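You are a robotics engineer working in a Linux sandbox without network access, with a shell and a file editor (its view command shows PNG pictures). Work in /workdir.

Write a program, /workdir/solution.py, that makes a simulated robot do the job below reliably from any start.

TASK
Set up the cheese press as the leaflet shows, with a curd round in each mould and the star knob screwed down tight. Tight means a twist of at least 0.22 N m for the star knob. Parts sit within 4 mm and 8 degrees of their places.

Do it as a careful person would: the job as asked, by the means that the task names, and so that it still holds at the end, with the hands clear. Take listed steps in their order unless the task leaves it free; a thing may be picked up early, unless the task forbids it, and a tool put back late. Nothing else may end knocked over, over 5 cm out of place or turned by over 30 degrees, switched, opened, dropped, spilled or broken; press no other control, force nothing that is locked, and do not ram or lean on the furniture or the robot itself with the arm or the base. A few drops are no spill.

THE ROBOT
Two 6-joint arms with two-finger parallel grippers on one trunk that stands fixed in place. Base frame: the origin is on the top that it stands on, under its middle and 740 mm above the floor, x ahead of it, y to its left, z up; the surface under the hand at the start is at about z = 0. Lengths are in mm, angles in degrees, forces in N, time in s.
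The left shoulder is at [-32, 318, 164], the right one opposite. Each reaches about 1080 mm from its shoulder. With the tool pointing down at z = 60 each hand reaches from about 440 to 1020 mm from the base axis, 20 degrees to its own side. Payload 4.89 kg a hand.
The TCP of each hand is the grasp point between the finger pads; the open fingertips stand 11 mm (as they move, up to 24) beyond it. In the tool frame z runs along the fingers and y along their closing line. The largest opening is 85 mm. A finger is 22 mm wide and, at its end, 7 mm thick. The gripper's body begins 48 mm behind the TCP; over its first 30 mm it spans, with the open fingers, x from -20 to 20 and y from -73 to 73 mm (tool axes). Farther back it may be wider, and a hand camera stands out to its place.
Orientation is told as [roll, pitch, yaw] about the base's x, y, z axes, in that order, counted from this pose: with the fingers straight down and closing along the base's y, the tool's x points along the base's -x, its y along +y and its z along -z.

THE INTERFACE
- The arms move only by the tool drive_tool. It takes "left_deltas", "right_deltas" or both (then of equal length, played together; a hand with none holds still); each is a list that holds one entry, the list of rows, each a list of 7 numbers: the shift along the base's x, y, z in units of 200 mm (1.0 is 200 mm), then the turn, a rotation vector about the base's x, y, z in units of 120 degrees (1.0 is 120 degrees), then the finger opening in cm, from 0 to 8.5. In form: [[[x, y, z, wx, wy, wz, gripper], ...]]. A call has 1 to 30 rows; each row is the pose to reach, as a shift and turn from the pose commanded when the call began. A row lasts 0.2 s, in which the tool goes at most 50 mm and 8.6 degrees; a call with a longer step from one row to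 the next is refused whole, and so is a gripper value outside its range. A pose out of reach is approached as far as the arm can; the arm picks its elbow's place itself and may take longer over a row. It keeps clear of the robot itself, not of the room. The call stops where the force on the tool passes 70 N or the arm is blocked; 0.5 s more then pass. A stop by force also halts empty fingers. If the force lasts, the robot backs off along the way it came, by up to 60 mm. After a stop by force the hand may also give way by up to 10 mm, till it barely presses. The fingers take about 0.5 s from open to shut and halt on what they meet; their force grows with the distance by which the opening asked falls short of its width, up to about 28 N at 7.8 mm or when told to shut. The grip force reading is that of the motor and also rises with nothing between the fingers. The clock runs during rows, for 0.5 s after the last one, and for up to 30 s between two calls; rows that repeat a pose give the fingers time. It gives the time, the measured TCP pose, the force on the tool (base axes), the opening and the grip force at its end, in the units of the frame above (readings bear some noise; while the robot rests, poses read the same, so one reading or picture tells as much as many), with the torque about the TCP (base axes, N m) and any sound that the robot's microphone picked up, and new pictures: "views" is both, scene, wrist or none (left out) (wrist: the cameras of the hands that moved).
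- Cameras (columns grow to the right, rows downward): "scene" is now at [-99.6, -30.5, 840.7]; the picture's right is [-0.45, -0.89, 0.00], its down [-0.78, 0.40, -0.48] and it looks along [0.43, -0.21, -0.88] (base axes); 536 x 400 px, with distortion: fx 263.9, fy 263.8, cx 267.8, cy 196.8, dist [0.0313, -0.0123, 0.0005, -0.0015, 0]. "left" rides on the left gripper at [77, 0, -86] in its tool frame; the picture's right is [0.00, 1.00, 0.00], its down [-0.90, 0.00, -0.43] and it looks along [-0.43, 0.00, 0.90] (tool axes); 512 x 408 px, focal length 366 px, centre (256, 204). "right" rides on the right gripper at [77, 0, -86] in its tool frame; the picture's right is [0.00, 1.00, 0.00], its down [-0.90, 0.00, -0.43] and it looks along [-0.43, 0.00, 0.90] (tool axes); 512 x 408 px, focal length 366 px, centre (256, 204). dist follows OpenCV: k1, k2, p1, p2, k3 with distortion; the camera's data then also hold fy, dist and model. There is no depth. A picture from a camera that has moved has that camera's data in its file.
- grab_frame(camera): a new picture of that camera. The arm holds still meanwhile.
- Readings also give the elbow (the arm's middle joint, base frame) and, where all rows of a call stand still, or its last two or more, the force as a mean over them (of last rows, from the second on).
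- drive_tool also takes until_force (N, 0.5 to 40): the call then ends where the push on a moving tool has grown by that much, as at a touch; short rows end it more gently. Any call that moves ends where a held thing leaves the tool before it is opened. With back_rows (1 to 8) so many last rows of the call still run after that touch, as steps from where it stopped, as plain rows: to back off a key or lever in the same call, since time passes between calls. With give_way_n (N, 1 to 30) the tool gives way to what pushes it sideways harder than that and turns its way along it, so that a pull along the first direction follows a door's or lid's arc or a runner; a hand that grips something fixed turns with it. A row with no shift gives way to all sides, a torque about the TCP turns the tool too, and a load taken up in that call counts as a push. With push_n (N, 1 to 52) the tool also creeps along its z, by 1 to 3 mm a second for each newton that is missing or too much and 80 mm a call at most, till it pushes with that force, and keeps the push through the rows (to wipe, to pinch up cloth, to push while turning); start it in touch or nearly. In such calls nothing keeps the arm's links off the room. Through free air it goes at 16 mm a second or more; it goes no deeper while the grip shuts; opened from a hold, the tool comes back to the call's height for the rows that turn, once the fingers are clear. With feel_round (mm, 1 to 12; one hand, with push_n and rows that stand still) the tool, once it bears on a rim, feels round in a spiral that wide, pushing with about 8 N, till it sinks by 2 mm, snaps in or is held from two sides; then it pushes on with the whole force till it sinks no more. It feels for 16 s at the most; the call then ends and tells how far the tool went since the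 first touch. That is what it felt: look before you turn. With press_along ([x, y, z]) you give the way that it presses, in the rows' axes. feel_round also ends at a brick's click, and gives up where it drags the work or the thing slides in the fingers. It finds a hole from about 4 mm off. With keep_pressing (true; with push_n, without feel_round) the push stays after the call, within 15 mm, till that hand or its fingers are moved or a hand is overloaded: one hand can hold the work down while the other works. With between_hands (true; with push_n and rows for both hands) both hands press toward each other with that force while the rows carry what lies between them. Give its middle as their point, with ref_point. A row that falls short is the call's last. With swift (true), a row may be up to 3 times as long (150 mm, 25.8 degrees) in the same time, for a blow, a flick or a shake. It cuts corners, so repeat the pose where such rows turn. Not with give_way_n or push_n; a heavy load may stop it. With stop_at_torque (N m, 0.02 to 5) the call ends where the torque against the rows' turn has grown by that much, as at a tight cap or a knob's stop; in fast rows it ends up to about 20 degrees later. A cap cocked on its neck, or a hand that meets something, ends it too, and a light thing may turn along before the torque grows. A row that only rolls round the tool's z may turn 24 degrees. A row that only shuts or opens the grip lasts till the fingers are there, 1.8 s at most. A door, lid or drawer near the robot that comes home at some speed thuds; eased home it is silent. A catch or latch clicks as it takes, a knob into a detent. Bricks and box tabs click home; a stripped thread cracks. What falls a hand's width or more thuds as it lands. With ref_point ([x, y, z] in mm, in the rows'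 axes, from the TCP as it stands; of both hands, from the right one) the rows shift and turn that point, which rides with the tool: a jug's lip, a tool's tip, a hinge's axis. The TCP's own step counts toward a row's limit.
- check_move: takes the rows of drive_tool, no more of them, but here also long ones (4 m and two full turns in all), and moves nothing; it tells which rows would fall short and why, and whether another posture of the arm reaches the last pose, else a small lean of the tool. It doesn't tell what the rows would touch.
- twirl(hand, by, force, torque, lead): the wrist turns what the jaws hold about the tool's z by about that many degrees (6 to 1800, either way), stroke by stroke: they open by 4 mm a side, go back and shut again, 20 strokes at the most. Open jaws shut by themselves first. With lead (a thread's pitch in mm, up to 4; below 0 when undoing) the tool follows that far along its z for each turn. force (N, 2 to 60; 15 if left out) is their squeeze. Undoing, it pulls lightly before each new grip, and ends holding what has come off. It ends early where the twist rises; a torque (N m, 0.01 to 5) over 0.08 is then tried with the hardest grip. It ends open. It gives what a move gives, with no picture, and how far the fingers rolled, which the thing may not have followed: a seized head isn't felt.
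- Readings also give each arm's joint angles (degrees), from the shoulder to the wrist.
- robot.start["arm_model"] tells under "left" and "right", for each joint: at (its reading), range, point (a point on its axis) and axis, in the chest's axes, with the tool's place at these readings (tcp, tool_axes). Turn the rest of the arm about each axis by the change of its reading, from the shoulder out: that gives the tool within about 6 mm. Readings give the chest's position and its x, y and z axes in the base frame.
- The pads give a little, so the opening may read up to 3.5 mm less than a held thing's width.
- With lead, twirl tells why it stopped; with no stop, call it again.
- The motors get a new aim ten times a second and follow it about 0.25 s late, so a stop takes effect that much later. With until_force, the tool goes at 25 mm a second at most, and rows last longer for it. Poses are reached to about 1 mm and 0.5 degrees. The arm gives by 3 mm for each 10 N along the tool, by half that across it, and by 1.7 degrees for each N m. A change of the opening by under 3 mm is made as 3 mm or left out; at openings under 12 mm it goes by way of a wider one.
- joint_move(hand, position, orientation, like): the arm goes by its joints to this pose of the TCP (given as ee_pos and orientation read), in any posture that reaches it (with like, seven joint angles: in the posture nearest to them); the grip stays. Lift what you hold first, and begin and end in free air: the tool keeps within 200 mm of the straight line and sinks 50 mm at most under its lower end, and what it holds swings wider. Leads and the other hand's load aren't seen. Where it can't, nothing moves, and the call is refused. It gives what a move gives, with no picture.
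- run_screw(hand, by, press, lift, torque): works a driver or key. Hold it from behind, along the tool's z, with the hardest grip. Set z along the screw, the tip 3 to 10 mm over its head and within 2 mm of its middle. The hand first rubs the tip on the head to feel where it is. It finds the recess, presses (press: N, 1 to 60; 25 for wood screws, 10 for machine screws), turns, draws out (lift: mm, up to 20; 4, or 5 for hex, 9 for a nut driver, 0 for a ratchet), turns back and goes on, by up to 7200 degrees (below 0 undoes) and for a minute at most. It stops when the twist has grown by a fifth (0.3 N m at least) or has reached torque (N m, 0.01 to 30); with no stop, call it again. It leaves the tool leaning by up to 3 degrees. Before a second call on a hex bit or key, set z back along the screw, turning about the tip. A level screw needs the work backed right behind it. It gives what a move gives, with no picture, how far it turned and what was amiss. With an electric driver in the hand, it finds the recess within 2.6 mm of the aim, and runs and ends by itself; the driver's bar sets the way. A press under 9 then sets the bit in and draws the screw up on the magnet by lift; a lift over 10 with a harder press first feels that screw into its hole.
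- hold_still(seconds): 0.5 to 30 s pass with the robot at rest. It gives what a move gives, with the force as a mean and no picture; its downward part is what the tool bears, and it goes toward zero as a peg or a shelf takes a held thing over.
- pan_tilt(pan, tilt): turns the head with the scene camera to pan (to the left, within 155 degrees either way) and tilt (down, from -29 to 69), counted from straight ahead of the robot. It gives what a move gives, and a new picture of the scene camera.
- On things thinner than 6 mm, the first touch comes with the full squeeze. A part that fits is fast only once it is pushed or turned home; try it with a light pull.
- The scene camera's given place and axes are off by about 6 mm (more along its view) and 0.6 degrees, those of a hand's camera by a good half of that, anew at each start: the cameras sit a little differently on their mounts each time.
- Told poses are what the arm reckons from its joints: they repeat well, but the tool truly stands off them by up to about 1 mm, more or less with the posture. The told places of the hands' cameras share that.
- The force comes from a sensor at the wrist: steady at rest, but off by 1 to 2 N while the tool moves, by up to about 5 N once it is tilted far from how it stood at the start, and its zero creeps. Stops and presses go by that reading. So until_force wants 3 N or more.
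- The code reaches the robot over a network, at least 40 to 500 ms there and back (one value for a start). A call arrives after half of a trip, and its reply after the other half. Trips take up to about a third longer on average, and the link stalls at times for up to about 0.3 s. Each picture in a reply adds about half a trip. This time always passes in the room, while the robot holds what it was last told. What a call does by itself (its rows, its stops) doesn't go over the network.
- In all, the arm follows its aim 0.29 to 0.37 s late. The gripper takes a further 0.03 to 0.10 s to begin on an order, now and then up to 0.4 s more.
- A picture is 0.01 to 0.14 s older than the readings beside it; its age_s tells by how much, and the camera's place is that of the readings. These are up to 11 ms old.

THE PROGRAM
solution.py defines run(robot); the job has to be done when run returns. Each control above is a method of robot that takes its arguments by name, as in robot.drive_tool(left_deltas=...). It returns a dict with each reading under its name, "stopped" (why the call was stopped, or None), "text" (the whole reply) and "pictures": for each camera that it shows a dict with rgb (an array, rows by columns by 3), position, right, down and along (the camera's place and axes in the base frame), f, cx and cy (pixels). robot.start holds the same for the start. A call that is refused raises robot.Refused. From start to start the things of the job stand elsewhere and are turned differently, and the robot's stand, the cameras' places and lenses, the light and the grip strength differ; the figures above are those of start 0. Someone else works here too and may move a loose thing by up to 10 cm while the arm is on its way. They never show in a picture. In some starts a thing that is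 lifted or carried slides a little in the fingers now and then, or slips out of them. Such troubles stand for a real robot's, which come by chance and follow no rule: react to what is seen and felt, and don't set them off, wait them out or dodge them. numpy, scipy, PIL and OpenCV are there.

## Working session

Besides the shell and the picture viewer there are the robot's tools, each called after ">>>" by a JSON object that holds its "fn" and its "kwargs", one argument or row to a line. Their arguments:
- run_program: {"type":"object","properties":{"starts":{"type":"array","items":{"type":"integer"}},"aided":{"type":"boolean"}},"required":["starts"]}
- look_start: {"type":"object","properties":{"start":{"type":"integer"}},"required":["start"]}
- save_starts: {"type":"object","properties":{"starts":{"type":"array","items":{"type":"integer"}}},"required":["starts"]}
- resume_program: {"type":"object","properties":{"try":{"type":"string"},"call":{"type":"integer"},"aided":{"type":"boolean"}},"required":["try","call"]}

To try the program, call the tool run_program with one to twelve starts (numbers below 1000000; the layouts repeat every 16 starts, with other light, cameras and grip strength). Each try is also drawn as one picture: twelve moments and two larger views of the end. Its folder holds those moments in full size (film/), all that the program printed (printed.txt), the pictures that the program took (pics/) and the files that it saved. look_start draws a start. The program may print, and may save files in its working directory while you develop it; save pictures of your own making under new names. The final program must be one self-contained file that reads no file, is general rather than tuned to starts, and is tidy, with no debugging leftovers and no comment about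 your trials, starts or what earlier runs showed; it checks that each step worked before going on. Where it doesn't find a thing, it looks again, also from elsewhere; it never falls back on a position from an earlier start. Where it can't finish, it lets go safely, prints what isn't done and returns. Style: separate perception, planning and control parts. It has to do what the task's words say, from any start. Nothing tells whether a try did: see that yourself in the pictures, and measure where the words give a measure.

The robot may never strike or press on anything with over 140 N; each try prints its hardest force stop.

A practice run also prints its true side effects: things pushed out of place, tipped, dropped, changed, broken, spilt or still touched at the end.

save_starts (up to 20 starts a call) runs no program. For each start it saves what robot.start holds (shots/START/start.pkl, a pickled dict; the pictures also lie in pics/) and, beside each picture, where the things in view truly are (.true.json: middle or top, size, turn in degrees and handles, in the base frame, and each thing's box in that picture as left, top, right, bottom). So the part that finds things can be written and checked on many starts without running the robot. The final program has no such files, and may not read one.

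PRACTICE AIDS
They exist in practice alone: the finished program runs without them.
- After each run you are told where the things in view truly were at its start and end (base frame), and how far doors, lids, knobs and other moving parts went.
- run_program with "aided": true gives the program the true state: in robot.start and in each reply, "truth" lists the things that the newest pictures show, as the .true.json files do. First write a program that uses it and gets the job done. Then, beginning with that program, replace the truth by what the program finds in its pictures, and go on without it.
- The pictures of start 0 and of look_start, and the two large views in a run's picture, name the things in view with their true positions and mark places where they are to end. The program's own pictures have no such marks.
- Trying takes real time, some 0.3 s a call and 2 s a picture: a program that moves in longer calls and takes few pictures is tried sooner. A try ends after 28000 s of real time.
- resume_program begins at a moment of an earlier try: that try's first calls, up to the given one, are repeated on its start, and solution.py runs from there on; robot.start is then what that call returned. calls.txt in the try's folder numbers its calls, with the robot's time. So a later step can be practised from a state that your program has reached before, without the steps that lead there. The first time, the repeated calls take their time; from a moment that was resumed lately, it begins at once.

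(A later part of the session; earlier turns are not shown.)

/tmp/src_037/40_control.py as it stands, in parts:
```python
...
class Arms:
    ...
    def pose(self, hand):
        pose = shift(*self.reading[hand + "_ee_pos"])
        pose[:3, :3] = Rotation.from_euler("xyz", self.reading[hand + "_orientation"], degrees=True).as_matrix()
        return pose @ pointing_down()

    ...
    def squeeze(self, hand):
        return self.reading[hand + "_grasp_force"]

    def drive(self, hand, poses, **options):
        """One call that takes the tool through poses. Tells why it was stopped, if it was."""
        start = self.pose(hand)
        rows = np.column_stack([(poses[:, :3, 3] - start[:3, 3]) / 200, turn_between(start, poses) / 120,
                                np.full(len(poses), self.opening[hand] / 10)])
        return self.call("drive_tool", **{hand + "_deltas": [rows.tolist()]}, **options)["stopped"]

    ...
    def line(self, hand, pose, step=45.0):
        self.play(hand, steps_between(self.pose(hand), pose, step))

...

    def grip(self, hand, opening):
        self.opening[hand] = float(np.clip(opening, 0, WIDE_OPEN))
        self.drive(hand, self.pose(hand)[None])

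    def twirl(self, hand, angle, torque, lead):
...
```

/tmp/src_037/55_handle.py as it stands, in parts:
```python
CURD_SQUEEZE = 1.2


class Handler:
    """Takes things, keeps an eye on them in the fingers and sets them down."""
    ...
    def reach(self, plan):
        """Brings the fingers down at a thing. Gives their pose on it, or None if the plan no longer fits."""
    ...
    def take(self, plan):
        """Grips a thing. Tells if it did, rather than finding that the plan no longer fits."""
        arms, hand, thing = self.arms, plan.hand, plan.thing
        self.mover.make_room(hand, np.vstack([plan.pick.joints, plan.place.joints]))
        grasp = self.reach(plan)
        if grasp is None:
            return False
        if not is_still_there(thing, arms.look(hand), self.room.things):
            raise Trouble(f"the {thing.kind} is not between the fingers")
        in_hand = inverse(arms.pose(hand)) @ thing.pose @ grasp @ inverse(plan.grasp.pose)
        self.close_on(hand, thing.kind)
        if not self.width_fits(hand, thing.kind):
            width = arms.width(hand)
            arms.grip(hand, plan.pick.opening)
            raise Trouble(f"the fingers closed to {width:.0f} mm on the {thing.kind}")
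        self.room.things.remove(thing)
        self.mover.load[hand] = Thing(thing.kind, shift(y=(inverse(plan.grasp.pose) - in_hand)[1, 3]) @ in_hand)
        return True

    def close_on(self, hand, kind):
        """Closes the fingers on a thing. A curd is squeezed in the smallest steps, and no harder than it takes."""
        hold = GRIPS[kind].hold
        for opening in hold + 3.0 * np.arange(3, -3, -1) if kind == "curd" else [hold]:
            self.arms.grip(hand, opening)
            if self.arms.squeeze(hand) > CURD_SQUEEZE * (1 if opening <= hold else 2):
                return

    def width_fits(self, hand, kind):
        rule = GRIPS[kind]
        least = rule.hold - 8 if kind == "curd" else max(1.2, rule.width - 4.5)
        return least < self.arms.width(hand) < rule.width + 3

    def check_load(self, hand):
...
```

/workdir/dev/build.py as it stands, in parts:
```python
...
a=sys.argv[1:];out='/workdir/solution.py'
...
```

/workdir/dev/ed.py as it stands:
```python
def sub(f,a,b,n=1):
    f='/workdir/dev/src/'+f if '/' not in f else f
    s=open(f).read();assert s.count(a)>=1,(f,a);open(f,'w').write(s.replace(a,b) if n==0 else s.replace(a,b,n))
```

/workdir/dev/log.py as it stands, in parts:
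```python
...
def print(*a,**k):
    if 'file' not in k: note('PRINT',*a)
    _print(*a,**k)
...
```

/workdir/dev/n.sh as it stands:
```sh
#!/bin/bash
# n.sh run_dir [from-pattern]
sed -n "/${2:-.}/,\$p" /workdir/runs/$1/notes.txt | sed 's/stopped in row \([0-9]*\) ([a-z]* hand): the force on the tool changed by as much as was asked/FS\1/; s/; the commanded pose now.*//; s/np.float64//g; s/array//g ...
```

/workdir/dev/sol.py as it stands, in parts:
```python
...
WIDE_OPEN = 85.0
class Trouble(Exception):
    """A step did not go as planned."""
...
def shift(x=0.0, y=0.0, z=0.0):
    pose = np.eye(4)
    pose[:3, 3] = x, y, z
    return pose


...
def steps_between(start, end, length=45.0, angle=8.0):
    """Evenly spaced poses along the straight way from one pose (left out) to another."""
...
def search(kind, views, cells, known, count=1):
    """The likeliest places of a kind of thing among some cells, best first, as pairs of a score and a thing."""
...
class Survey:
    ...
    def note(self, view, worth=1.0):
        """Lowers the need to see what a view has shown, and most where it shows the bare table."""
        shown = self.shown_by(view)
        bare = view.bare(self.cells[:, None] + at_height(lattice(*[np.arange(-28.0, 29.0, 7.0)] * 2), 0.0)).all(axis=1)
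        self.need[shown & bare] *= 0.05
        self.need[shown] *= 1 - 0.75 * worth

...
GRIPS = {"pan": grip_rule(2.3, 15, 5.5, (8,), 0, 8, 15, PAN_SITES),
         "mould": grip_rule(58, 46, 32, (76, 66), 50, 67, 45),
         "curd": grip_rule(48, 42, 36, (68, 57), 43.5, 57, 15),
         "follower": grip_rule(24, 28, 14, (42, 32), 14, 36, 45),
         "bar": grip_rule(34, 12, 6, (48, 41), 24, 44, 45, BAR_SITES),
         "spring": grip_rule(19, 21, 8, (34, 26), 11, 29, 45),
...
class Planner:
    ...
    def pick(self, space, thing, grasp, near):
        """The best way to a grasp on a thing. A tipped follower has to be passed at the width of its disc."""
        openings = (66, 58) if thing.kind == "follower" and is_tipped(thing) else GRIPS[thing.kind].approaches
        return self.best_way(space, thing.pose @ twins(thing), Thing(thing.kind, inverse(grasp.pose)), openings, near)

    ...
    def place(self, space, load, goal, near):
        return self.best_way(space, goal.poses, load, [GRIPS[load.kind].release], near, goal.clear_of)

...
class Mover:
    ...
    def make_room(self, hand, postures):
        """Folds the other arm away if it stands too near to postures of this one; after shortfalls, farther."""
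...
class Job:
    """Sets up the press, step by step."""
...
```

```bash
cd /workdir/dev; for r in 037_start33 037_start35 037_start32; do echo == $r; ./n.sh $r "STEP curd" 220 | sed '/STEP follower/,$d' | grep -v "^.*locate\|guides\|lowered" | head -70; done
```

```text
== 037_start33
155@376 STEP curd
155@376 plan curd right 0 -1 12 61
155@376 rest left [0. -5. 40. 35. 90. 120.] -83
158@387 hover curd 1.0 [299. -607.6 4.1] 10.6
161@393 down 0.73 [-0.1 0.3 0.5]
162@394 grip {} z 61.5 F [0.1, -0.7, 1.6] T [0.06, -0.01, 0.02] w 53.2 0.1 
163@396 grip {} z 61.4 F [0.0, -0.6, 1.6] T [0.05, -0.01, 0.01] w 50.0 0.0 
164@396 grip {} z 62.0 F [0.7, -1.6, 2.9] T [0.04, -0.07, 0.01] w 42.8 11.2 
165@397 play {} z 78.6 F [-0.9, -1.0, 0.7] T [0.12, -0.12, 0.01] w 47.6 0.0 stopped in row 2 (right hand): the held thing left the tool; the commanded pose is now the measured one 
165@397 PRINT Setback: the right arm was stopped: stopped in row 2 (right hand): the held thing left the tool; the commanded pose is now the measured one.
167@399 held [0.11, 0.03] 16 0.11 [-1.3 -0.4 -0. ] [-0. 0. 0.] 47.6
168@400 grip {} z 147.3 F [-1.1, -0.4, 0.3] T [0.05, -0.17, -0.02] w 57.6 0.0 
168@400 PRINT Setback: the curd has slipped out of the fingers.
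174@407 find 150.0 right 3 []
174@407 plan curd right 0 -1 19 67
176@411 hover curd 3.4 [299.9 -608.7 4.4] 10.3
179@416 down 0.73 [-0.4 0.1 -0. ]
180@417 grip {} z 60.9 F [0.4, -0.5, 0.9] T [0.05, 0.06, 0.02] w 52.8 0.0 
181@418 grip {} z 60.9 F [0.1, -0.4, 0.6] T [0.05, 0.01, 0.01] w 49.6 0.0 
182@419 grip {} z 61.0 F [-0.5, -0.6, 1.0] T [0.05, -0.06, 0.0] w 47.2 0.4 
183@421 grip {} z 60.5 F [0.2, -0.7, 1.2] T [0.15, -0.02, 0.01] w 44.8 4.1 stopped in row 1 (right hand): the held thing left the tool; the commanded pose is now the measured one 
184@422 play {} z 103.2 F [0.0, -0.2, 0.4] T [0.04, -0.01, -0.01] w 44.0 0.2 stopped in row 3 (right hand): the held thing left the tool; the commanded pose is now the measured one 
184@422 PRINT Setback: the right arm was stopped: stopped in row 3 (right hand): the held thing left the tool; the commanded pose is now the measured one.
186@423 held [0.09, 0.05] 16 0.09 [-2.5 -1.7 0. ] [0. -0. -0.] 44.0
187@425 grip {} z 144.2 F [-0.1, -0.7, 0.7] T [0.09, -0.02, -0.01] w 56.8 0.1 
187@425 PRINT Setback: the curd has slipped out of the fingers.
193@432 find 150.0 right 3 []
193@432 plan curd right 0 -1 17 67
195@436 hover curd 2.8 [299.6 -612.1 4. ] 9.6
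198@441 down 0.72 [-0.1 0.1 0.5]
199@442 grip {} z 60.6 F [-0.6, -1.4, 1.2] T [0.16, -0.08, 0.04] w 52.8 0.1 
200@444 grip {} z 60.6 F [-0.4, -1.2, 1.3] T [0.13, -0.04, 0.04] w 50.0 0.1 
201@444 grip {} z 60.6 F [-0.4, -1.4, 1.6] T [0.18, -0.02, 0.05] w 47.2 0.5 
202@445 grip {} z 61.0 F [-0.6, -1.6, 2.7] T [0.15, -0.03, 0.04] w 43.6 2.4 
204@447 held [0.58, 0.51] 2 0.58 [-0.3 0.4 -0. ] [0. -0. 0.] 43.2
206@450 held [0.67, 0.58] 2 0.67 [0.2 -0.3 0. ] [0. -0. 0.] 43.2
209@456 held [0.71, 0.63] 2 0.71 [-0.3 -0.2 -0. ] [0. -0. 0.] 43.2
214@464 grip {} z 109.8 F [0.1, -0.1, 0.5] T [0.01, -0.01, 0.02] w 57.2 0.1 
216@467 placed 1 0.52 [0.5 -0.3 0.3] [-0.2 0.1 -0. ] [0.93]
216@467 STEP curd
216@467 plan curd right 0 1 12 61
218@470 hover curd 2.1 [391.7 -617.1 3.6] 9.2
221@475 down 0.73 [-0.1 -0.1 0.7]
222@477 grip {} z 59.7 F [0.9, 0.6, 1.3] T [-0.09, 0.09, 0.05] w 53.2 0.1 
223@478 grip {} z 59.7 F [0.6, 0.3, 0.6] T [-0.04, 0.07, 0.04] w 50.0 0.1 
224@478 grip {} z 60.7 F [1.1, 0.5, 4.4] T [-0.02, -0.01, 0.03] w 42.4 10.0 
225@479 play {} z 77.8 F [0.8, 0.2, 0.8] T [-0.02, 0.08, 0.02] w 47.6 0.0 stopped in row 2 (right hand): the held thing left the tool; the commanded pose is now the measured one 
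225@479 PRINT Setback: the right arm was stopped: stopped in row 2 (right hand): the held thing left the tool; the commanded pose is now the measured one.
227@481 held [0.09, 0.02] 16 0.09 [-0.8 -1. -0. ] [-0. -0. -0.] 47.6
228@482 grip {} z 147.8 F [1.2, -0.1, -0.8] T [0.03, 0.17, 0.03] w 57.6 0.1 
228@482 PRINT Setback: the curd has slipped out of the fingers.
232@488 find 150.0 right 2 []
232@488 plan curd right 0 1 15 62
234@492 hover curd 2.0 [391.4 -617. 3.9] 9.2
237@498 down 0.72 [-0.1 0.2 0.3]
238@499 grip {} z 60.1 F [1.1, 0.5, 1.3] T [-0.1, 0.09, 0.07] w 52.8 0.0 
239@500 grip {} z 60.1 F [0.9, 0.4, 0.9] T [-0.07, 0.08, 0.07] w 49.6 0.1 
240@501 grip {} z 60.4 F [1.6, 0.4, 0.8] T [-0.06, 0.19, 0.06] w 46.4 0.7 stopped in row 1 (right hand): the held thing left the tool; the commanded pose is now the measured one 
241@502 grip {} z 60.7 F [1.4, 0.1, 1.7] T [-0.07, 0.14, 0.05] w 43.6 1.7 
243@504 held [0.53, 0.59] 2 0.59 [-0.9 -0.6 0.5] [-0. -1.5 -0. ] 43.6
245@509 held [0.72, 0.65] 2 0.72 [1. -0.2 0. ] [0. 0. 0.] 43.6
248@515 held [0.72, 0.66] 2 0.72 [-0.2 -0.3 -0. ] [-0. 0. -0.] 43.6
253@523 grip {} z 110.8 F [0.6, 0.5, 0.9] T [-0.09, 0.03, 0.0] w 57.2 0.1 
255@526 placed 1 0.64 [-0.3 -0.9 -0.4] [-0.2 -0.3 0. ] [0.93]
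== 037_start35
173@454 STEP curd
173@454 plan curd left 0 -1 30 71
175@458 hover curd 2.2 [603.3 -240.3 -0.6] 0.2
178@464 down 0.81 [0.1 0.2 0.7]
179@466 grip {} z 56.8 F [0.0, -0.1, 1.0] T [0.03, -0.01, 0.04] w 53.1 0.2 
180@467 grip {} z 56.3 F [-0.5, 0.1, 1.3] T [-0.01, -0.07, 0.02] w 49.9 0.1 
181@469 grip {} z 56.4 F [-0.4, 0.0, 1.3] T [0.0, -0.06, 0.02] w 47.3 0.5 
182@470 grip {} z 56.8 F [-0.7, -0.6, 1.7] T [0.1, -0.09, 0.02] w 44.1 1.1 stopped in row 1 (left hand): the held thing left the tool; the commanded pose is now the measured one 
183@472 grip {} z 56.3 F [-0.5, -0.3, 1.1] T [0.05, -0.05, 0.02] w 42.0 0.8 stopped in row 1 (left hand): the held thing left the tool; the commanded pose is now the measured one 
184@473 grip {} z 55.9 F [-0.7, -0.2, -0.5] T [0.03, -0.07, 0.03] w 38.0 2.4 stopped in row 1 (left hand): the held thing left the tool; the commanded pose is now the measured one 
186@475 held [0.72, 0.7] 2 0.72 [-0.5 -1.2 -0.1] [0. 0.1 0. ] 38.0
188@479 held [0.76, 0.67] 2 0.76 [-0.5 0.3 -0.1] [0. 0. 0.] 38.0
191@486 held [0.65, 0.67] 2 0.67 [0.9 -0.4 -1.8] [-0.1 0.3 0. ] 38.0
196@495 grip {} z 108.2 F [-0.4, -0.1, 0.5] T [0.03, -0.02, 0.03] w 56.8 0.1 
198@498 placed 1 0.58 [-1.1 0. -0.1] [-0.1 -0. -0. ] [0.92]
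198@498 STEP curd
198@498 plan curd right 0 1 30 62
198@498 rest left [0. -5. 40. 35. 90. 44.4] -67
201@508 hover curd 3.0 [315.6 -571.3 -0.7] 0.0
204@514 down 0.8 [0.2 0.5 0.4]
205@516 grip {} z 56.7 F [0.2, -0.1, 0.1] T [0.03, 0.04, 0.0] w 53.1 0.1 
206@518 grip {} z 56.7 F [0.3, 0.1, 0.0] T [0.0, 0.06, 0.0] w 49.9 0.1 
207@520 grip {} z 56.6 F [0.2, -0.3, -0.4] T [0.05, 0.04, 0.0] w 47.6 1.2 
208@521 grip {} z 57.4 F [0.3, -0.3, 2.6] T [0.01, 0.04, 0.01] w 42.0 2.2 
210@523 held [0.76, 0.75] 2 0.76 [0.3 0.8 0.1] [0. 0. 0.] 42.0
212@528 held [0.78, 0.68] 2 0.78 [-0.9 -0.7 0. ] [-0. 0. 0.] 42.0
215@535 held [0.72, 0.66] 2 0.72 [0.1 0.3 0.1] [-0. 0. 0.] 42.0
220@545 grip {} z 109.2 F [0.1, 0.0, 0.1] T [-0.03, 0.0, -0.01] w 56.8 0.0 
222@548 placed 1 0.72 [1.2 0.2 -0.5] [-0.2 -0.2 -0. ] [0.93]
== 037_start32
141@345 STEP curd
141@345 plan curd right 0 -1 30 60
141@345 rest left [0. -5. 40. 35. 90. -26.] -45
145@359 hover curd 3.3 [690.2 -471.2 0.2] 0.0
148@365 down 0.76 [-0.4 -0.6 -0.5]
149@366 grip {} z 57.6 F [1.0, -0.8, 0.3] T [0.12, 0.14, 0.01] w 53.2 0.1 
150@368 grip {} z 57.5 F [1.0, -0.7, 0.4] T [0.1, 0.14, 0.02] w 49.0 0.1 
151@369 grip {} z 57.7 F [0.9, -0.6, 0.7] T [0.1, 0.14, 0.01] w 46.4 0.8 
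152@371 grip {} z 58.0 F [1.1, -0.8, 1.6] T [0.15, 0.15, 0.01] w 43.3 2.3 
154@372 held [0.66, 0.6] 2 0.66 [-0.6 0.2 0.1] [-0. 0. -0.] 43.3
156@376 held [0.63, 0.59] 2 0.63 [-0.4 0.8 0.1] [0. 0. -0.] 43.3
159@383 held [0.74, 0.67] 2 0.74 [0.1 -0.5 0.1] [-0. 0. -0.] 43.3
164@393 grip {} z 110.4 F [1.0, -1.1, 0.2] T [0.17, 0.13, -0.01] w 57.4 0.1 
166@395 placed 1 0.7 [-0.2 0.2 -0.5] [0.3 0.1 -0. ] [0.93]
166@395 STEP curd
166@395 plan curd right 0 1 10 64
168@399 hover curd 1.0 [384.7 -526.1 4.6] 0.3
171@405 down 0.81 [-0.1 -0.5 0.8]
172@406 grip {} z 61.7 F [0.9, -1.1, 1.0] T [0.15, 0.11, 0.01] w 53.2 0.0 
173@407 grip {} z 61.7 F [0.9, -0.7, 0.7] T [0.1, 0.11, 0.01] w 50.2 0.0 
174@409 grip {} z 61.3 F [0.8, -1.6, -0.1] T [0.22, 0.1, 0.01] w 46.4 0.1 stopped in row 1 (right hand): the held thing left the tool; the commanded pose is now the measured one 
175@410 grip {} z 61.6 F [0.9, -1.6, 1.3] T [0.21, 0.12, 0.01] w 43.7 1.7 
177@412 held [0.71, 0.61] 2 0.71 [-0.3 0. 0. ] [0. 0. 0.] 43.3
179@416 held [0.66, 0.57] 2 0.66 [-0.6 0.8 -0. ] [0. 0. 0.] 43.3
182@422 held [0.72, 0.63] 2 0.72 [0.4 -0.4 -0. ] [-0. 0. 0.] 43.3
187@432 grip {} z 108.8 F [0.2, -1.0, 0.1] T [0.13, 0.02, 0.0] w 57.4 0.1 
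189@435 placed 1 0.77 [0.8 0.5 -0.5] [0.3 0.2 -0. ] [0.94]
```

```bash
cd /workdir/runs; for r in 01[5-9]* 02* 03*; do [ -f $r/notes.txt ] || continue; python3 - $r <<'E'
import sys,re
r=sys.argv[1];L=open(r+'/notes.txt').read().split('\n')
on=False;cur=None;out=[]
for l in L:
    if 'STEP' in l: on='curd' in l
    if not on: continue
    if ' down ' in l: cur=[];out.append(cur);continue
    if cur is None: continue
    m=re.search(r' w ([\d.]+) ([\d.]+) ?(.*)',l)
    if ' grip ' in l and m: cur.append(f"{m[1]}/{m[2]}{'S' if 'left the tool' in l else ''}")
    elif 'held [' in l or ' held ' in l and 'left the tool' not in l: cur.append('-> '+l.split()[-1]+' '+('DROP' if re.search(r'held \[0\.[012]',l) else 'ok'));cur=None
    elif 'left the tool' in l and 'PRINT' not in l: cur.append('LEFT')
for c in out: print(r,*c)
E
done
```

```text
019_start0 42.5/3.5 -> 42.5 ok
019_start0 42.5/3.6 -> 42.0 ok
019_start1 42.0/6.1S LEFT -> 40.5 DROP
019_start1 40.0/5.1 -> 39.6 ok
019_start1 42.0/2.6S -> 41.7 ok
019_start1 42.0/2.7 -> 41.7 ok
019_start10 41.9/2.5 -> 41.9 ok
019_start10 41.6/3.0 -> 43.2 ok
019_start14 42.0/2.8 LEFT -> 41.2 DROP
019_start14 42.0/3.6 -> 42.0 ok
019_start14 41.6/3.9 -> 41.6 ok
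019_start3 42.4/2.8 -> 42.4 ok
019_start3 42.4/3.4 -> 42.4 ok
019_start4 42.3/2.9 -> 42.3 ok
019_start4 42.8/3.8 -> 42.3 ok
021_start12 42.1/3.2 -> 42.1 ok
021_start12 42.4/3.5 -> 42.1 ok
021_start13 42.0/2.8 -> 42.0 ok
021_start13 41.6/3.0 -> 41.6 ok
021_start15 41.8/3.4 -> 41.8 ok
021_start15 42.1/3.2 -> 42.1 ok
021_start17 41.4/1.1S -> 41.4 ok
021_start17 42.9/1.0S LEFT -> 42.6 DROP
021_start17 39.9/3.6 -> 39.9 ok
021_start2 42.0/2.6 -> 42.0 ok
021_start2 42.0/3.2 -> 42.0 ok
021_start20 42.0/3.2 -> 42.0 ok
021_start20 42.0/3.2 -> 42.0 ok
021_start6 42.3/2.5 -> 42.3 ok
021_start6 42.3/2.6 -> 42.3 ok
021_start7 42.0/3.4 -> 42.0 ok
021_start7 42.3/3.4 -> 42.0 ok
021_start8 42.0/3.5 -> 42.0 ok
021_start8 42.0/3.1 -> 41.7 ok
021_start9 41.5/1.5S -> 41.5 ok
032_start27 52.4/0.0 49.2/0.1 46.5/0.6 43.2/2.0 -> 43.2 ok
032_start27 53.1/0.0 49.9/0.0 47.1/0.5 43.2/2.0 -> 43.2 ok
033_start9 53.2/0.1 49.2/0.0 46.4/1.0 42.8/1.9 -> 42.8 ok
033_start9 53.2/0.1 49.9/0.0 44.9/1.7 43.9/1.3S -> 43.9 ok
035_start27 52.9/0.0 49.9/0.1 47.1/0.5 43.7/1.6 LEFT -> 43.2 DROP
035_start27 53.1/0.0 49.9/0.2 47.6/0.4 42.8/2.0 LEFT -> 42.3 DROP
035_start27 52.4/0.1 49.2/0.2 46.5/0.5 43.9/1.8 -> 43.9 ok
037_start32 53.2/0.1 49.0/0.1 46.4/0.8 43.3/2.3 -> 43.3 ok
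037_start32 53.2/0.0 50.2/0.0 46.4/0.1S 43.7/1.7 -> 43.3 ok
037_start33 53.2/0.1 50.0/0.0 42.8/11.2 LEFT -> 47.6 DROP
037_start33 52.8/0.0 49.6/0.0 47.2/0.4 44.8/4.1S LEFT -> 44.0 DROP
037_start33 52.8/0.1 50.0/0.1 47.2/0.5 43.6/2.4 -> 43.2 ok
037_start33 53.2/0.1 50.0/0.1 42.4/10.0 LEFT -> 47.6 DROP
037_start33 52.8/0.0 49.6/0.1 46.4/0.7S 43.6/1.7 -> 43.6 ok
037_start35 53.1/0.2 49.9/0.1 47.3/0.5 44.1/1.1S 42.0/0.8S 38.0/2.4S -> 38.0 ok
037_start35 53.1/0.1 49.9/0.1 47.6/1.2 42.0/2.2 -> 42.0 ok
037_start36 53.1/0.1 49.1/0.1 46.4/0.5 44.1/1.2S 41.2/1.5S -> 41.2 ok
037_start36 52.7/0.1 50.0/0.0 47.2/0.7 42.0/2.8 -> 42.0 ok
037_start37 52.7/0.2 49.6/0.0 46.9/0.5 43.2/1.6 -> 43.2 ok
037_start37 53.0/0.0 49.3/0.0 46.2/0.9 43.9/1.2S 40.5/3.7 -> 40.5 ok
037_start38 53.3/0.1 49.9/0.0 47.7/0.1S 44.0/0.9S 42.5/6.0S -> 40.3 ok
037_start38 52.4/0.2 49.3/0.1 46.8/0.9 45.9/0.8S 39.7/6.4 -> 39.7 ok
037_start39
037_start39 52.4/0.1 49.3/0.0 46.5/0.5 44.3/1.8 -> 44.3 ok
037_start39 53.3/0.0 49.9/0.2 48.4/0.1S 44.3/2.1 -> 44.0 ok
037_start42 53.3/0.0 49.9/0.1 47.3/0.3 43.2/2.1 -> 43.2 ok
037_start42 53.3/0.0 49.9/0.0 46.8/0.4S 44.9/2.2S -> 44.4 ok
```

```bash
cd /workdir; ls runs/037_start35; cat runs/037_start35/calls.txt | sed -n 176,190p | cut -c1-200
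```

```text
calls.txt
film
film.png
log.pkl
notes.txt
pics
printed.txt
snaps.pkl
solution.py
176 459.6 s drive_tool
177 464.3 s drive_tool
178 464.6 s grab_frame
179 466.1 s drive_tool
180 467.2 s drive_tool
181 468.9 s drive_tool
182 470.2 s drive_tool
183 471.7 s drive_tool
184 473.3 s drive_tool
185 475.4 s drive_tool
186 475.7 s grab_frame
187 478.7 s drive_tool
188 479.0 s grab_frame
189 480.4 s drive_tool
190 485.7 s drive_tool
```

```bash
cd /workdir/dev; cat t23.py; wc -l /tmp/held_new.txt; cut -c1-170 /tmp/held_new.txt | head -70
```

```text
"""t23.py run... : chains of in-hand fits; prints those that move a lot or fit badly"""
import sol as S,numpy as np,data,sys,os
from sol import *
np.set_printoptions(precision=1,suppress=True,linewidth=200)
last=[]
S.note=lambda *a:last.append(a)
tot=0;SH={}
for run in sys.argv[1:]:
    if not os.path.exists(f'/workdir/runs/{run}/log.pkl'): continue
    V=data.load(S,f'/workdir/runs/{run}/log.pkl',lambda l:l['tag'] in('check_load','take'));load=None
    for v in V:
        if v.tag=='take': load=None;continue
        if load is None: load=Thing(*v.log['load'][v.cam]);first=load.pose;k=0
        share,pose=place_in_hand(load,v);k+=1;tot+=1
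        held=GRIPS[load.kind].width-(12 if load.kind=='curd' else 7)<v.opening and v.opening>1.2
        d=(pose-load.pose)[:3,3];t=turn_between(load.pose,pose)
        if held: SH.setdefault(load.kind,[]).append(share)
        if held and(np.abs(d).max()>2.2 or abs(d[2])>0.8 or np.abs(t).max()>1 or share<0.5) or not held and share>0.22: print(run,v.log['n'],k,load.kind,'' if held else 'EMPTY',f'{share:.2f}',last[-1][1],d,t,v.opening,flush=True)
        if share>0.25: load.pose=pose
print(tot,{k:np.percentile(s,[5,50]).round(2).tolist() for k,s in SH.items()})
68 /tmp/held_new.txt
415 {'pan': [0.51, 0.73], 'mould': [0.59, 0.73], 'curd': [0.57, 0.72], 'follower': [0.62, 0.7], 'bar': [0.81, 0.87], 'spring': [0.64, 0.74], 'washer': [0.83, 0.89], 'knob
381 {'pan': [0.57, 0.73], 'mould': [0.61, 0.72], 'curd': [0.14, 0.68], 'follower': [0.58, 0.68], 'bar': [0.77, 0.85], 'spring': [0.59, 0.73], 'washer': [0.82, 0.89], 'kno
019_1 307 1 bar 0.77 [0.72, 0.77, 0.72, 0.76] [0.1 0.5 -0.9] [0. -0.3 -0.1] 34.0
037_33 303 1 bar 0.72 [0.64, 0.72, 0.68, 0.72] [0.1 -0.8 -1.2] [-0. -0.1 0.3] 34.0
037_36 274 4 bar 0.76 [0.39, 0.48, 0.4, 0.76] [0.2 0.1 3.9] [0. -1. -0.1] 34.0
019_0 159 1 curd 0.62 [0.4, 0.62, 0.38, 0.62] [-1.6 -0.3 2.9] [0.2 0.1 0. ] 42.5
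019_10 176 1 curd 0.57 [0.34, 0.57, 0.56, 0.57] [2. -0.5 2.3] [0.3 3.9 0. ] 43.2
021_12 146 1 curd 0.63 [0.49, 0.63, 0.5, 0.63] [-0.4 -0.9 2.2] [-0.1 0.2 -0. ] 42.1
021_12 167 1 curd 0.62 [0.47, 0.61, 0.45, 0.62] [-0.4 0.4 2.1] [-0.1 0.3 -0. ] 42.1
021_15 143 1 curd 0.66 [0.57, 0.66, 0.58, 0.66] [-0.8 -0.5 2.2] [-0. 0.4 0. ] 41.8
037_35 191 3 curd 0.67 [0.64, 0.67, 0.65, 0.67] [0.9 -0.4 -1.8] [-0. 0.3 0. ] 38.0
019_1 155 1 curd 0.14 [0.14, 0.03, 0.12, 0.06] [0.7 0.4 -0. ] [-0. -0. -0.] 40.5
019_1 172 2 curd 0.66 [0.39, 0.29, 0.41, 0.66] [-1.1 0.5 6.2] [-0.1 -0.8 -0. ] 39.6
019_1 194 1 curd 0.55 [0.39, 0.55, 0.52, 0.55] [-0.4 -0.1 -2. ] [0.3 -0.1 0. ] 41.7
019_1 214 2 curd 0.65 [0.61, 0.65, 0.63, 0.65] [0.7 -0. 0.7] [-0.3 1.3 -0. ] 41.7
019_14 148 1 curd 0.14 [0.14, 0.03, 0.12, 0.04] [-0.1 1. -0. ] [0. -0. 0.] 41.2
021_17 160 1 curd 0.16 [0.13, 0.03, 0.16, 0.05] [0.5 -0.5 0. ] [-0. -0. -0.] 42.6
021_7 152 1 curd 0.59 [0.5, 0.59, 0.52, 0.59] [-0.6 -0. 1.7] [-0.1 0.5 0. ] 42.0
037_33 167 1 curd 0.11 [0.09, 0.01, 0.11, 0.02] [-1.3 -0.4 -0. ] [-0. 0. 0.] 47.6
037_33 186 1 curd 0.12 [0.12, 0.01, 0.09, 0.04] [0.2 -0.7 -0. ] [-0. 0. 0.] 44.0
037_33 227 1 curd 0.09 [0.06, 0.01, 0.09, 0.02] [-0.8 -1. -0. ] [-0. -0. -0.] 47.6
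037_33 243 1 curd 0.59 [0.57, 0.59, 0.53, 0.59] [-0.9 -0.6 0.5] [-0. -1.6 -0. ] 43.6
021_15 204 1 follower 0.61 [0.6, 0.61, 0.56, 0.47] [0.4 -0.7 -1.2] [0.4 -0.2 -0. ] 24.1
021_6 315 1 follower 0.64 [0.58, 0.64, 0.55, 0.6] [1.1 0.6 -1.8] [-0.1 0.1 -0. ] 23.7
021_8 183 1 follower 0.69 [0.67, 0.68, 0.62, 0.69] [0.5 -0.3 -2. ] [0.4 -0.3 0. ] 23.6
019_1 258 3 follower 0.53 [0.53, 0.53, 0.51, 0.52] [0.7 -0.2 -1.1] [-0. 0.3 0. ] 24.0
021_17 220 2 follower 0.60 [0.46, 0.42, 0.45, 0.45] [0.4 0.2 4.3] [0. 0.2 -0. ] 23.6
021_20 189 1 follower 0.63 [0.6, 0.51, 0.62, 0.63] [1. -0.6 -0. ] [0.4 1.6 -0. ] 23.6
021_20 208 1 follower 0.62 [0.59, 0.62, 0.62, 0.61] [1.1 -0.2 -0.4] [0.2 1.4 0. ] 24.0
021_15 287 1 knob 0.71 [0.67, 0.64, 0.71, 0.67] [-0.6 0.1 0. ] [-0. 0. 1.3] 45.4
021_2 282 1 knob 0.71 [0.66, 0.71, 0.66, 0.71] [0.5 0.1 0.5] [-0.3 1.5 0.8] 45.2
037_32 305 1 knob 0.66 [0.62, 0.66, 0.61, 0.64] [0.6 0.3 1. ] [-0.1 3.5 0.3] 45.2
037_35 377 1 knob 0.74 [0.73, 0.74, 0.72, 0.74] [-0.3 0.1 0.7] [0. 1.2 -0.3] 45.2
019_4 328 1 knob 0.70 [0.66, 0.7, 0.67, 0.7] [-0.3 0.2 0.7] [-0.2 2. 0.3] 45.3
021_17 303 1 knob 0.73 [0.69, 0.66, 0.73, 0.65] [-0.8 -0.5 -0. ] [0. -0. -1.1] 45.6
037_37 137 2 mould 0.41 [0.41, 0.31, 0.41, 0.26] [0.2 -0.7 0.1] [0. 0. 0.] 57.1
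037_37 141 3 mould 0.52 [0.39, 0.29, 0.4, 0.35] [2.1 1.4 1. ] [0.1 0.4 0. ] 57.1
037_37 163 7 mould 0.61 [0.49, 0.57, 0.5, 0.61] [-2.2 0. -0.5] [-0.1 -2.7 -0.1] 57.1
037_39 108 2 mould 0.76 [0.28, 0.28, 0.76, 0.68] [-2.6 0.1 -0. ] [0. -0. -0.] 58.0
019_4 120 2 mould 0.57 [0.3, 0.23, 0.41, 0.33] [0.2 0.6 7.3] [-0.1 -0.6 -0. ] 57.3
021_20 108 2 mould 0.74 [0.33, 0.24, 0.74, 0.43] [-3.1 0.9 -0. ] [0. 0. -0.] 58.0
037_33 148 3 mould 0.62 [0.55, 0.61, 0.56, 0.62] [-0.4 -0.2 1.7] [0. 0.4 -0. ] 58.0
037_36 108 2 mould 0.59 [0.47, 0.37, 0.49, 0.44] [3. 0.9 0.4] [0.1 0.2 -0. ] 57.5
037_36 136 2 mould 0.79 [0.34, 0.26, 0.79, 0.42] [-2.7 0.5 -0. ] [0. -0. -0.] 57.5
021_12 81 1 pan 0.63 [0.3, 0.2, 0.31, 0.26] [-3.5 -1.6 -4.8] [0.5 -9.6 0.5] 2.7
021_12 84 2 pan 0.51 [0.4, 0.29, 0.47, 0.51] [0.7 1.4 -0.7] [-0.2 1.5 -0.4] 2.7
021_15 83 2 pan 0.54 [0.5, 0.44, 0.51, 0.51] [-1. 1.9 -4.3] [-0.1 -3.6 -0.8] 2.9
021_8 81 2 pan 0.44 [0.39, 0.31, 0.43, 0.44] [-0.7 1.2 -0.6] [-0.2 -2.9 0.1] 2.7
021_8 84 3 pan 0.64 [0.59, 0.54, 0.6, 0.64] [1.4 0.1 0.9] [0.3 2.5 -0.2] 2.7
037_35 86 2 pan 0.62 [0.45, 0.44, 0.46, 0.62] [-0.9 -1.9 -3.4] [0.1 -2.9 0.7] 2.9
037_37 85 2 pan 0.47 [0.36, 0.41, 0.45, 0.47] [1.1 -0.4 2.2] [0.1 1.4 0. ] 2.7
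037_39 86 1 pan 0.55 [0.36, 0.26, 0.35, 0.3] [7.5 -1.1 10.1] [0.1 20.2 0.6] 3.1
019_1 91 1 pan 0.65 [0.52, 0.53, 0.52, 0.49] [0.3 0.6 1.7] [-0.2 4. -0.2] 2.7
019_14 85 1 pan 0.77 [0.69, 0.75, 0.69, 0.77] [0.4 -0.7 -1.5] [0.2 -0. -0.2] 2.8
019_4 80 1 pan 0.59 [0.25, 0.14, 0.25, 0.17] [4.2 1.9 8.2] [-0.6 16.3 -0.6] 3.2
021_13 83 1 pan 0.66 [0.62, 0.66, 0.62, 0.65] [0.4 0.1 -1.3] [-0.2 0.1 -0.1] 2.9
021_17 80 2 pan 0.67 [0.38, 0.39, 0.51, 0.67] [-0.3 0. -1.9] [-0.2 0.1 0.6] 2.7
021_20 86 1 pan 0.62 [0.31, 0.24, 0.33, 0.27] [4.2 -0.9 7.6] [-0.3 15.9 -0.3] 2.8
021_7 90 1 pan 0.61 [0.37, 0.28, 0.38, 0.3] [4.7 0.1 10.6] [-0.5 18.6 -0.5] 3.3
021_9 90 3 pan 0.73 [0.61, 0.52, 0.69, 0.73] [1.3 -0.6 -1.6] [0.3 -0.3 0.4] 2.9
037_33 89 2 pan 0.64 [0.53, 0.46, 0.61, 0.64] [-0.4 1.2 -1.2] [-0.1 -0.5 -0.1] 3.2
037_36 86 1 pan 0.63 [0.39, 0.29, 0.41, 0.3] [4.6 1.5 8.3] [-0.5 17. -0.2] 2.7
037_38 101 1 pan 0.16 [0.16, 0.06, 0.16, 0.06] [0.1 0.4 0. ] [0. -0. -0.1] 3.1
037_38 128 2 pan 0.57 [0.39, 0.29, 0.46, 0.57] [1.8 0.6 -0.8] [-0.3 1.2 -0.2] 2.8
019_3 261 1 spring 0.82 [0.79, 0.6, 0.82, 0.63] [-1.2 0.6 1. ] [-0. -0. 0.] 19.5
019_3 267 3 spring 0.74 [0.74, 0.53, 0.7, 0.52] [-0.7 -0.3 0.8] [0. 0. -0.] 19.5
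037_35 357 1 washer 0.83 [0.77, 0.82, 0.77, 0.83] [0.9 0.5 -0.8] [0.1 3.4 -0. ] 27.5
037_38 318 1 washer 0.80 [0.76, 0.8, 0.8, 0.8] [1.6 0.2 -2.3] [-0. 2.8 0. ] 27.9
```

```bash
cd /workdir/dev; ./n.sh 037_start35 "STEP pan" 240 | sed '/STEP mould/,$d' | head -60; ./n.sh 037_start36 "STEP bar" 240 | sed '/STEP spring/,$d' | head -40
```

```text
76@209 STEP pan
76@209 plan pan left 0 0 9 48
78@213 locate pan [[0.85, 0.85]]
78@213 hover pan 2.1 [70.7 -94.6 0. ] 0.0
81@222 down 0.82 [-0.3 -1. 0.9]
82@224 grip {} z 30.0 F [0.0, 0.0, 0.4] T [-0.07, 0.03, -0.02] w 2.9 34.0 
84@226 held [0.81, 0.71] 2 0.81 [0.3 -0.3 -0.1] [-0. 0. 0.] 2.9
86@232 held [0.46, 0.6] 2 0.6 [-0.9 -1.8 -3.7] [0.9 -3.1 0.6] 2.9
86@232 guides [0.84] [([-0. , -0.8, -0. ])]
89@236 held [0.74, 0.62] 2 0.74 [0.5 0.6 0. ] [-0. 0. -0.2] 2.9
91@240 lowered 147.0 8.1
92@253 feel_round {'feel_round': 4.0, 'push_n': 8.0, 'press_along': [0, 0, -1]} z 127.0 F [-4.2, 3.6, 0.8] T [-0.02, -0.04, 0.2] w 3.2 34.5 
92@253 lowered 147.0 -71.9
93@257 lowered 10.0 7.0
94@261 feel_round {'feel_round': 4.0, 'push_n': 8.0, 'press_along': [0, 0, -1]} z 55.3 F [0.2, 0.2, -1.3] T [-0.02, 0.14, -0.01] w 2.9 34.6 stopped in row 1 (left hand): it sank and bears again, or is held from two sides; the commanded pose
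94@261 text: ['the left tool went since the first touch: [-0.6, 1.3, -10.8]', 'stopped in row 1 (left hand): it sank and bears again, or is held from two sides; the commanded pose is now the measured one']
94@261 lowered 10.0 -4.1
95@262 lowered 0.0 5.9
96@280 feel_round {'feel_round': 4.0, 'push_n': 8.0, 'press_along': [0, 0, -1]} z 54.3 F [10.9, 4.6, 5.6] T [0.11, -0.02, 0.79] w 4.1 34.9 
96@280 text: ['the left tool went since the first touch: [-2.1, -0.3, -0.6]']
97@281 lowered 0.0 5.6
98@288 feel_round {'feel_round': 4.0, 'push_n': 8.0, 'press_along': [0, 0, -1]} z 54.4 F [0.4, 1.4, -1.9] T [-0.1, -0.02, 0.47] w 3.2 34.7 stopped in row 1 (left hand): it sank and bears again, or is held from two sides; the commanded pose 
98@288 text: ['the left tool went since the first touch: [-1.3, 1.4, 0.2]', 'stopped in row 1 (left hand): it sank and bears again, or is held from two sides; the commanded pose is now the measured one']
99@289 lowered 0.0 5.8
99@289 PRINT Setback: the pan does not go in.
101@293 held [0.67, 0.62] 2 0.67 [-0.1 0.2 -0.1] [-0. 0. 0.1] 2.9
101@293 PRINT Setback: the pan sits badly in the fingers.
102@293 held [0.7, 0.62] 2 0.7 [0.1 -0.1 -0. ] [-0. 0. -0.] 2.9
102@293 PRINT Setback: the pan sits badly in the fingers.
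103@293 held [0.69, 0.61] 2 0.69 [-0. -0.1 -0. ] [-0. 0. 0.1] 2.9
106@307 held [0.7, 0.6] 2 0.7 [-0.3 1.7 0. ] [0. 0. -0.5] 2.9
110@317 grip {} z 35.7 F [-0.5, 1.1, -0.1] T [-0.11, -0.08, 0.01] w 8.1 0.0 
111@320 plan pan left 0 0 24 61
113@321 locate pan [[0.87, 0.87]]
113@321 hover pan 0.6 [-249.9 49.7 0. ] 0.0
116@329 down 0.83 [0.2 -0.2 0.8]
117@331 grip {} z 29.8 F [-0.1, -0.5, 1.2] T [0.08, -0.05, -0.01] w 2.9 35.3 
119@333 held [0.8, 0.74] 2 0.8 [-0.5 0.6 -0. ] [-0. 0. -0.6] 2.9
119@333 PRINT Setback: there is no free way for the left arm.
120@333 held [0.81, 0.75] 2 0.81 [0. 0.2 0. ] [-0. -0. -0.1] 2.9
122@350 held [0.79, 0.7] 2 0.79 [1.3 0. -0.1] [0. 0. 0.1] 2.9
122@350 guides [0.87] [([-1.6, 0.8, -0.2])]
125@355 held [0.79, 0.72] 2 0.79 [0. -0. -0.] [-0. 0. 0.1] 2.9
127@359 lowered 147.0 -0.6
128@366 lowered 10.0 0.3
129@369 lowered 0.0 1.5
130@370 grip {} z 55.4 F [0.0, -0.2, 0.0] T [0.02, 0.01, 0.03] w 8.1 0.0 
132@374 placed 1 0.87 [0.5 1.2 -0.3] [0.1 0.1 0.3] [1.0]
251@502 STEP bar
251@502 plan bar right 0 0 7 54
253@505 locate bar [[0.91, 0.91]]
253@505 hover bar 3.0 [377.2 -244.9 0.8] 0.0
256@510 down 0.91 [0.1 -0.1 0.5]
257@512 grip {} z 30.1 F [0.5, -0.5, 0.0] T [0.06, 0.03, 0.02] w 34.0 38.2 
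259@514 held [0.83, 0.74] 2 0.83 [-0.1 0.5 -0.1] [-0. -0.1 0.1] 34.0
261@516 held [0.83, 0.73] 2 0.83 [0.2 0.1 -0.1] [-0. -0. 0.] 34.0
261@516 guides [0.83, 0.65, 0.69] [([-3. , 0.7, -0.1]), ([-0. , -0.3, 0.2]), ([-0.8, 0.4, -0. ])]
264@519 held [0.85, 0.75] 2 0.85 [-0.2 -0.1 -0. ] [0. -0.1 -0.1] 34.0
266@522 lowered 59.5 0.1
267@525 lowered 10.0 -0.2
268@527 lowered 0.0 5.8
269@544 feel_round {'feel_round': 4.0, 'push_n': 8.0, 'press_along': [0, 0, -1]} z 146.4 F [-9.6, -6.5, 10.2] T [-0.02, 0.12, -0.02] w 34.0 37.8 
269@544 text: ['the right tool went since the first touch: [1.0, 0.4, -0.3]']
270@546 lowered 0.0 5.3
271@555 feel_round {'feel_round': 4.0, 'push_n': 8.0, 'press_along': [0, 0, -1]} z 147.0 F [1.7, -0.7, 0.7] T [0.07, 0.06, -0.01] w 34.0 38.1 stopped in row 1 (right hand): it sank and bears again, or is held from two sides; the commanded p
271@555 text: ['the right tool went since the first touch: [-2.4, -0.8, 0.1]', 'stopped in row 1 (right hand): it sank and bears again, or is held from two sides; the commanded pose is now the measured one']
272@556 lowered 0.0 5.5
272@556 PRINT Setback: the bar does not go in.
274@558 held [0.4, 0.76] 2 0.76 [0.2 -0. 3.9] [0.3 -1. -0.1] 34.0
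277@565 held [0.84, 0.74] 2 0.84 [0.4 -1.6 -0. ] [-0. -0. 0.] 34.0
277@565 guides [0.82, 0.75, 0.62] [([0.3, -0.9, -0. ]), ([-1.6, 0.1, 0. ]), ([0.1, 0.7, 0.2])]
280@568 held [0.81, 0.71] 2 0.81 [-0.3 0.4 -0.1] [-0. 0. -0.1] 34.0
282@572 lowered 59.5 -0.4
283@575 lowered 10.0 0.2
284@577 lowered 0.0 2.1
285@578 grip {} z 147.1 F [0.1, 0.0, 0.2] T [0.02, 0.05, 0.02] w 44.3 0.1 
287@580 placed 1 0.84 [0.5 0. 1.1] [-0.3 -0.3 0.1] [0.98]
```

```bash
cd /workdir/dev; cat ed.py; python3 - <<'E'
from ed import sub
sub('40_control.py','''    def grip(self, hand, opening):
        self.opening[hand] = float(np.clip(opening, 0, WIDE_OPEN))
        self.drive(hand, self.pose(hand)[None])
''','''    def grip(self, hand, opening, rows=1):
        """Sets the fingers' opening. Tells why the call was stopped, if it was."""
        self.opening[hand] = float(np.clip(opening, 0, WIDE_OPEN))
        return self.drive(hand, np.array([self.pose(hand)] * rows))
''')
sub('55_handle.py','''CURD_SQUEEZE = 1.2


''','''CURD_SQUEEZE = (0.6, 4.0)


''')
sub('55_handle.py','''        """Closes the fingers on a thing. A curd is squeezed in the smallest steps, and no harder than it takes."""
        hold = GRIPS[kind].hold
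        for opening in hold + 3.0 * np.arange(3, -3, -1) if kind == "curd" else [hold]:
            self.arms.grip(hand, opening)
            if self.arms.squeeze(hand) > CURD_SQUEEZE * (1 if opening <= hold else 2):
                return

    def width_fits(self, hand, kind):
        rule = GRIPS[kind]
        least = rule.hold - 8 if kind == "curd" else max(1.2, rule.width - 4.5)
        return least < self.arms.width(hand) < rule.width + 3
''','''        """Closes the fingers on a thing. A curd is squeezed in the smallest steps, until the grip is light and steady."""
        arms, hold = self.arms, GRIPS[kind].hold
        for spare in (9.0, 6.0, 3.0, 0.0) if kind == "curd" else (0.0,):
            arms.grip(hand, hold + spare)
        for _ in range(4 if kind == "curd" else 0):
            if not arms.grip(hand, hold, rows=3) and CURD_SQUEEZE[0] < arms.squeeze(hand) < CURD_SQUEEZE[1]:
                return

    def feels(self, hand, kind):
        """Whether the fingers' width and force are those of a grip on a kind."""
        rule, width = GRIPS[kind], self.arms.width(hand)
        if kind == "curd":
            return width < rule.width and self.arms.squeeze(hand) > CURD_SQUEEZE[0]
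        return max(1.2, rule.width - 4.5) < width < rule.width + 3
''')
E
cat > /tmp/x_curd.py <<'E'
def _step(self,kind):
    h=self.handler;a=self.arms
    plan=self.plan(kind);hand=plan.hand
    self.mover.make_room(hand, np.vstack([plan.pick.joints, plan.place.joints]))
    h.reach(plan);end=a.pose(hand)
    for i in range(14):
        note('CYCLE',i)
        h.close_on(hand,'curd')
        s=a.drive(hand,steps_between(a.pose(hand),shift(z=36)@end,18.0))
        note('lifted',a.width(hand),a.squeeze(hand),s)
        s=a.drive(hand,steps_between(a.pose(hand),end,6.0),until_force=3.0)
        a.grip(hand,57)
        a.line(hand,end)
    a.line(hand,shift(z=100)@end)
    raise Trouble('done')
Job.step=_step
E
sed -i 's/self\.width_fits(/self.feels(/' src/55_handle.py; python3 mkresume.py 037_start33 155 /tmp/x_curd.py
```

```text
def sub(f,a,b,n=1):
    f='/workdir/dev/src/'+f if '/' not in f else f
    s=open(f).read();assert s.count(a)>=1,(f,a);open(f,'w').write(s.replace(a,b) if n==0 else s.replace(a,b,n))
```

>>> {"fn": "resume_program", "kwargs": {
  "try": "037_start33",
  "call": 155
}}

```text
start 33: the program ran to its end; ended at 565 s after 137 calls; force stops 0; side effects: none; picture: runs/038_start33/film.png
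truly, at the start (base frame, mm): drip pan middle [32.0, -204.0, 12.0], turned -123.0 degrees; cheese mould middle [386.0, -204.0, 28.0], turned 121.0 degrees; curd round middle [394.0, -618.0, 26.0], turned 140.0 degrees; wooden follower middle [357.0, -455.0, 26.0], turned -46.0 degrees; cheese mould middle [230.0, -20.0, 28.0], turned 175.0 degrees; curd round middle [297.0, -609.0, 26.0], turned -36.0 degrees; wooden follower middle [695.0, -275.0, 26.0], turned 32.0 degrees; press bar middle [358.0, -67.0, 8.0], turned -142.0 degrees; press spring middle [429.0, -102.0, 15.0], turned -50.0 degrees; thrust washer middle [523.0, -216.0, 5.0], turned 44.0 degrees; star knob middle [542.0, -562.0, 11.0], turned -142.0 degrees; leaflet middle [558.0, 143.0, 133.0], turned -33.0 degrees; cheese slate middle [313.0, -550.0, 3.0], turned -39.0 degrees; drying board middle [547.0, -400.0, 14.0], turned -45.0 degrees; press base middle [272.0, -294.0, 91.0], turned -45.0 degrees
truly, at the end (base frame, mm): drip pan middle [271.0, -294.0, 37.0], turned -45.0 degrees; cheese mould middle [234.0, -257.0, 57.0], turned 63.0 degrees; curd round middle [393.0, -619.0, 26.0], turned 134.0 degrees; cheese mould middle [307.0, -331.0, 57.0], turned -129.0 degrees; curd round middle [296.0, -613.0, 26.0], turned -41.0 degrees; wooden follower middle [695.0, -275.0, 26.0], turned 32.0 degrees; press bar middle [358.0, -67.0, 8.0], turned -142.0 degrees; press spring middle [429.0, -102.0, 15.0], turned -50.0 degrees; thrust washer middle [523.0, -216.0, 5.0], turned 44.0 degrees; cheese slate middle [313.0, -550.0, 3.0], turned -39.0 degrees; press base middle [272.0, -294.0, 91.0], turned -45.0 degrees; drying board middle [547.0, -400.0, 14.0], turned -45.0 degrees
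Stopped: done. Not done: curd, curd, follower, follower, bar, spring, washer, knob.
```

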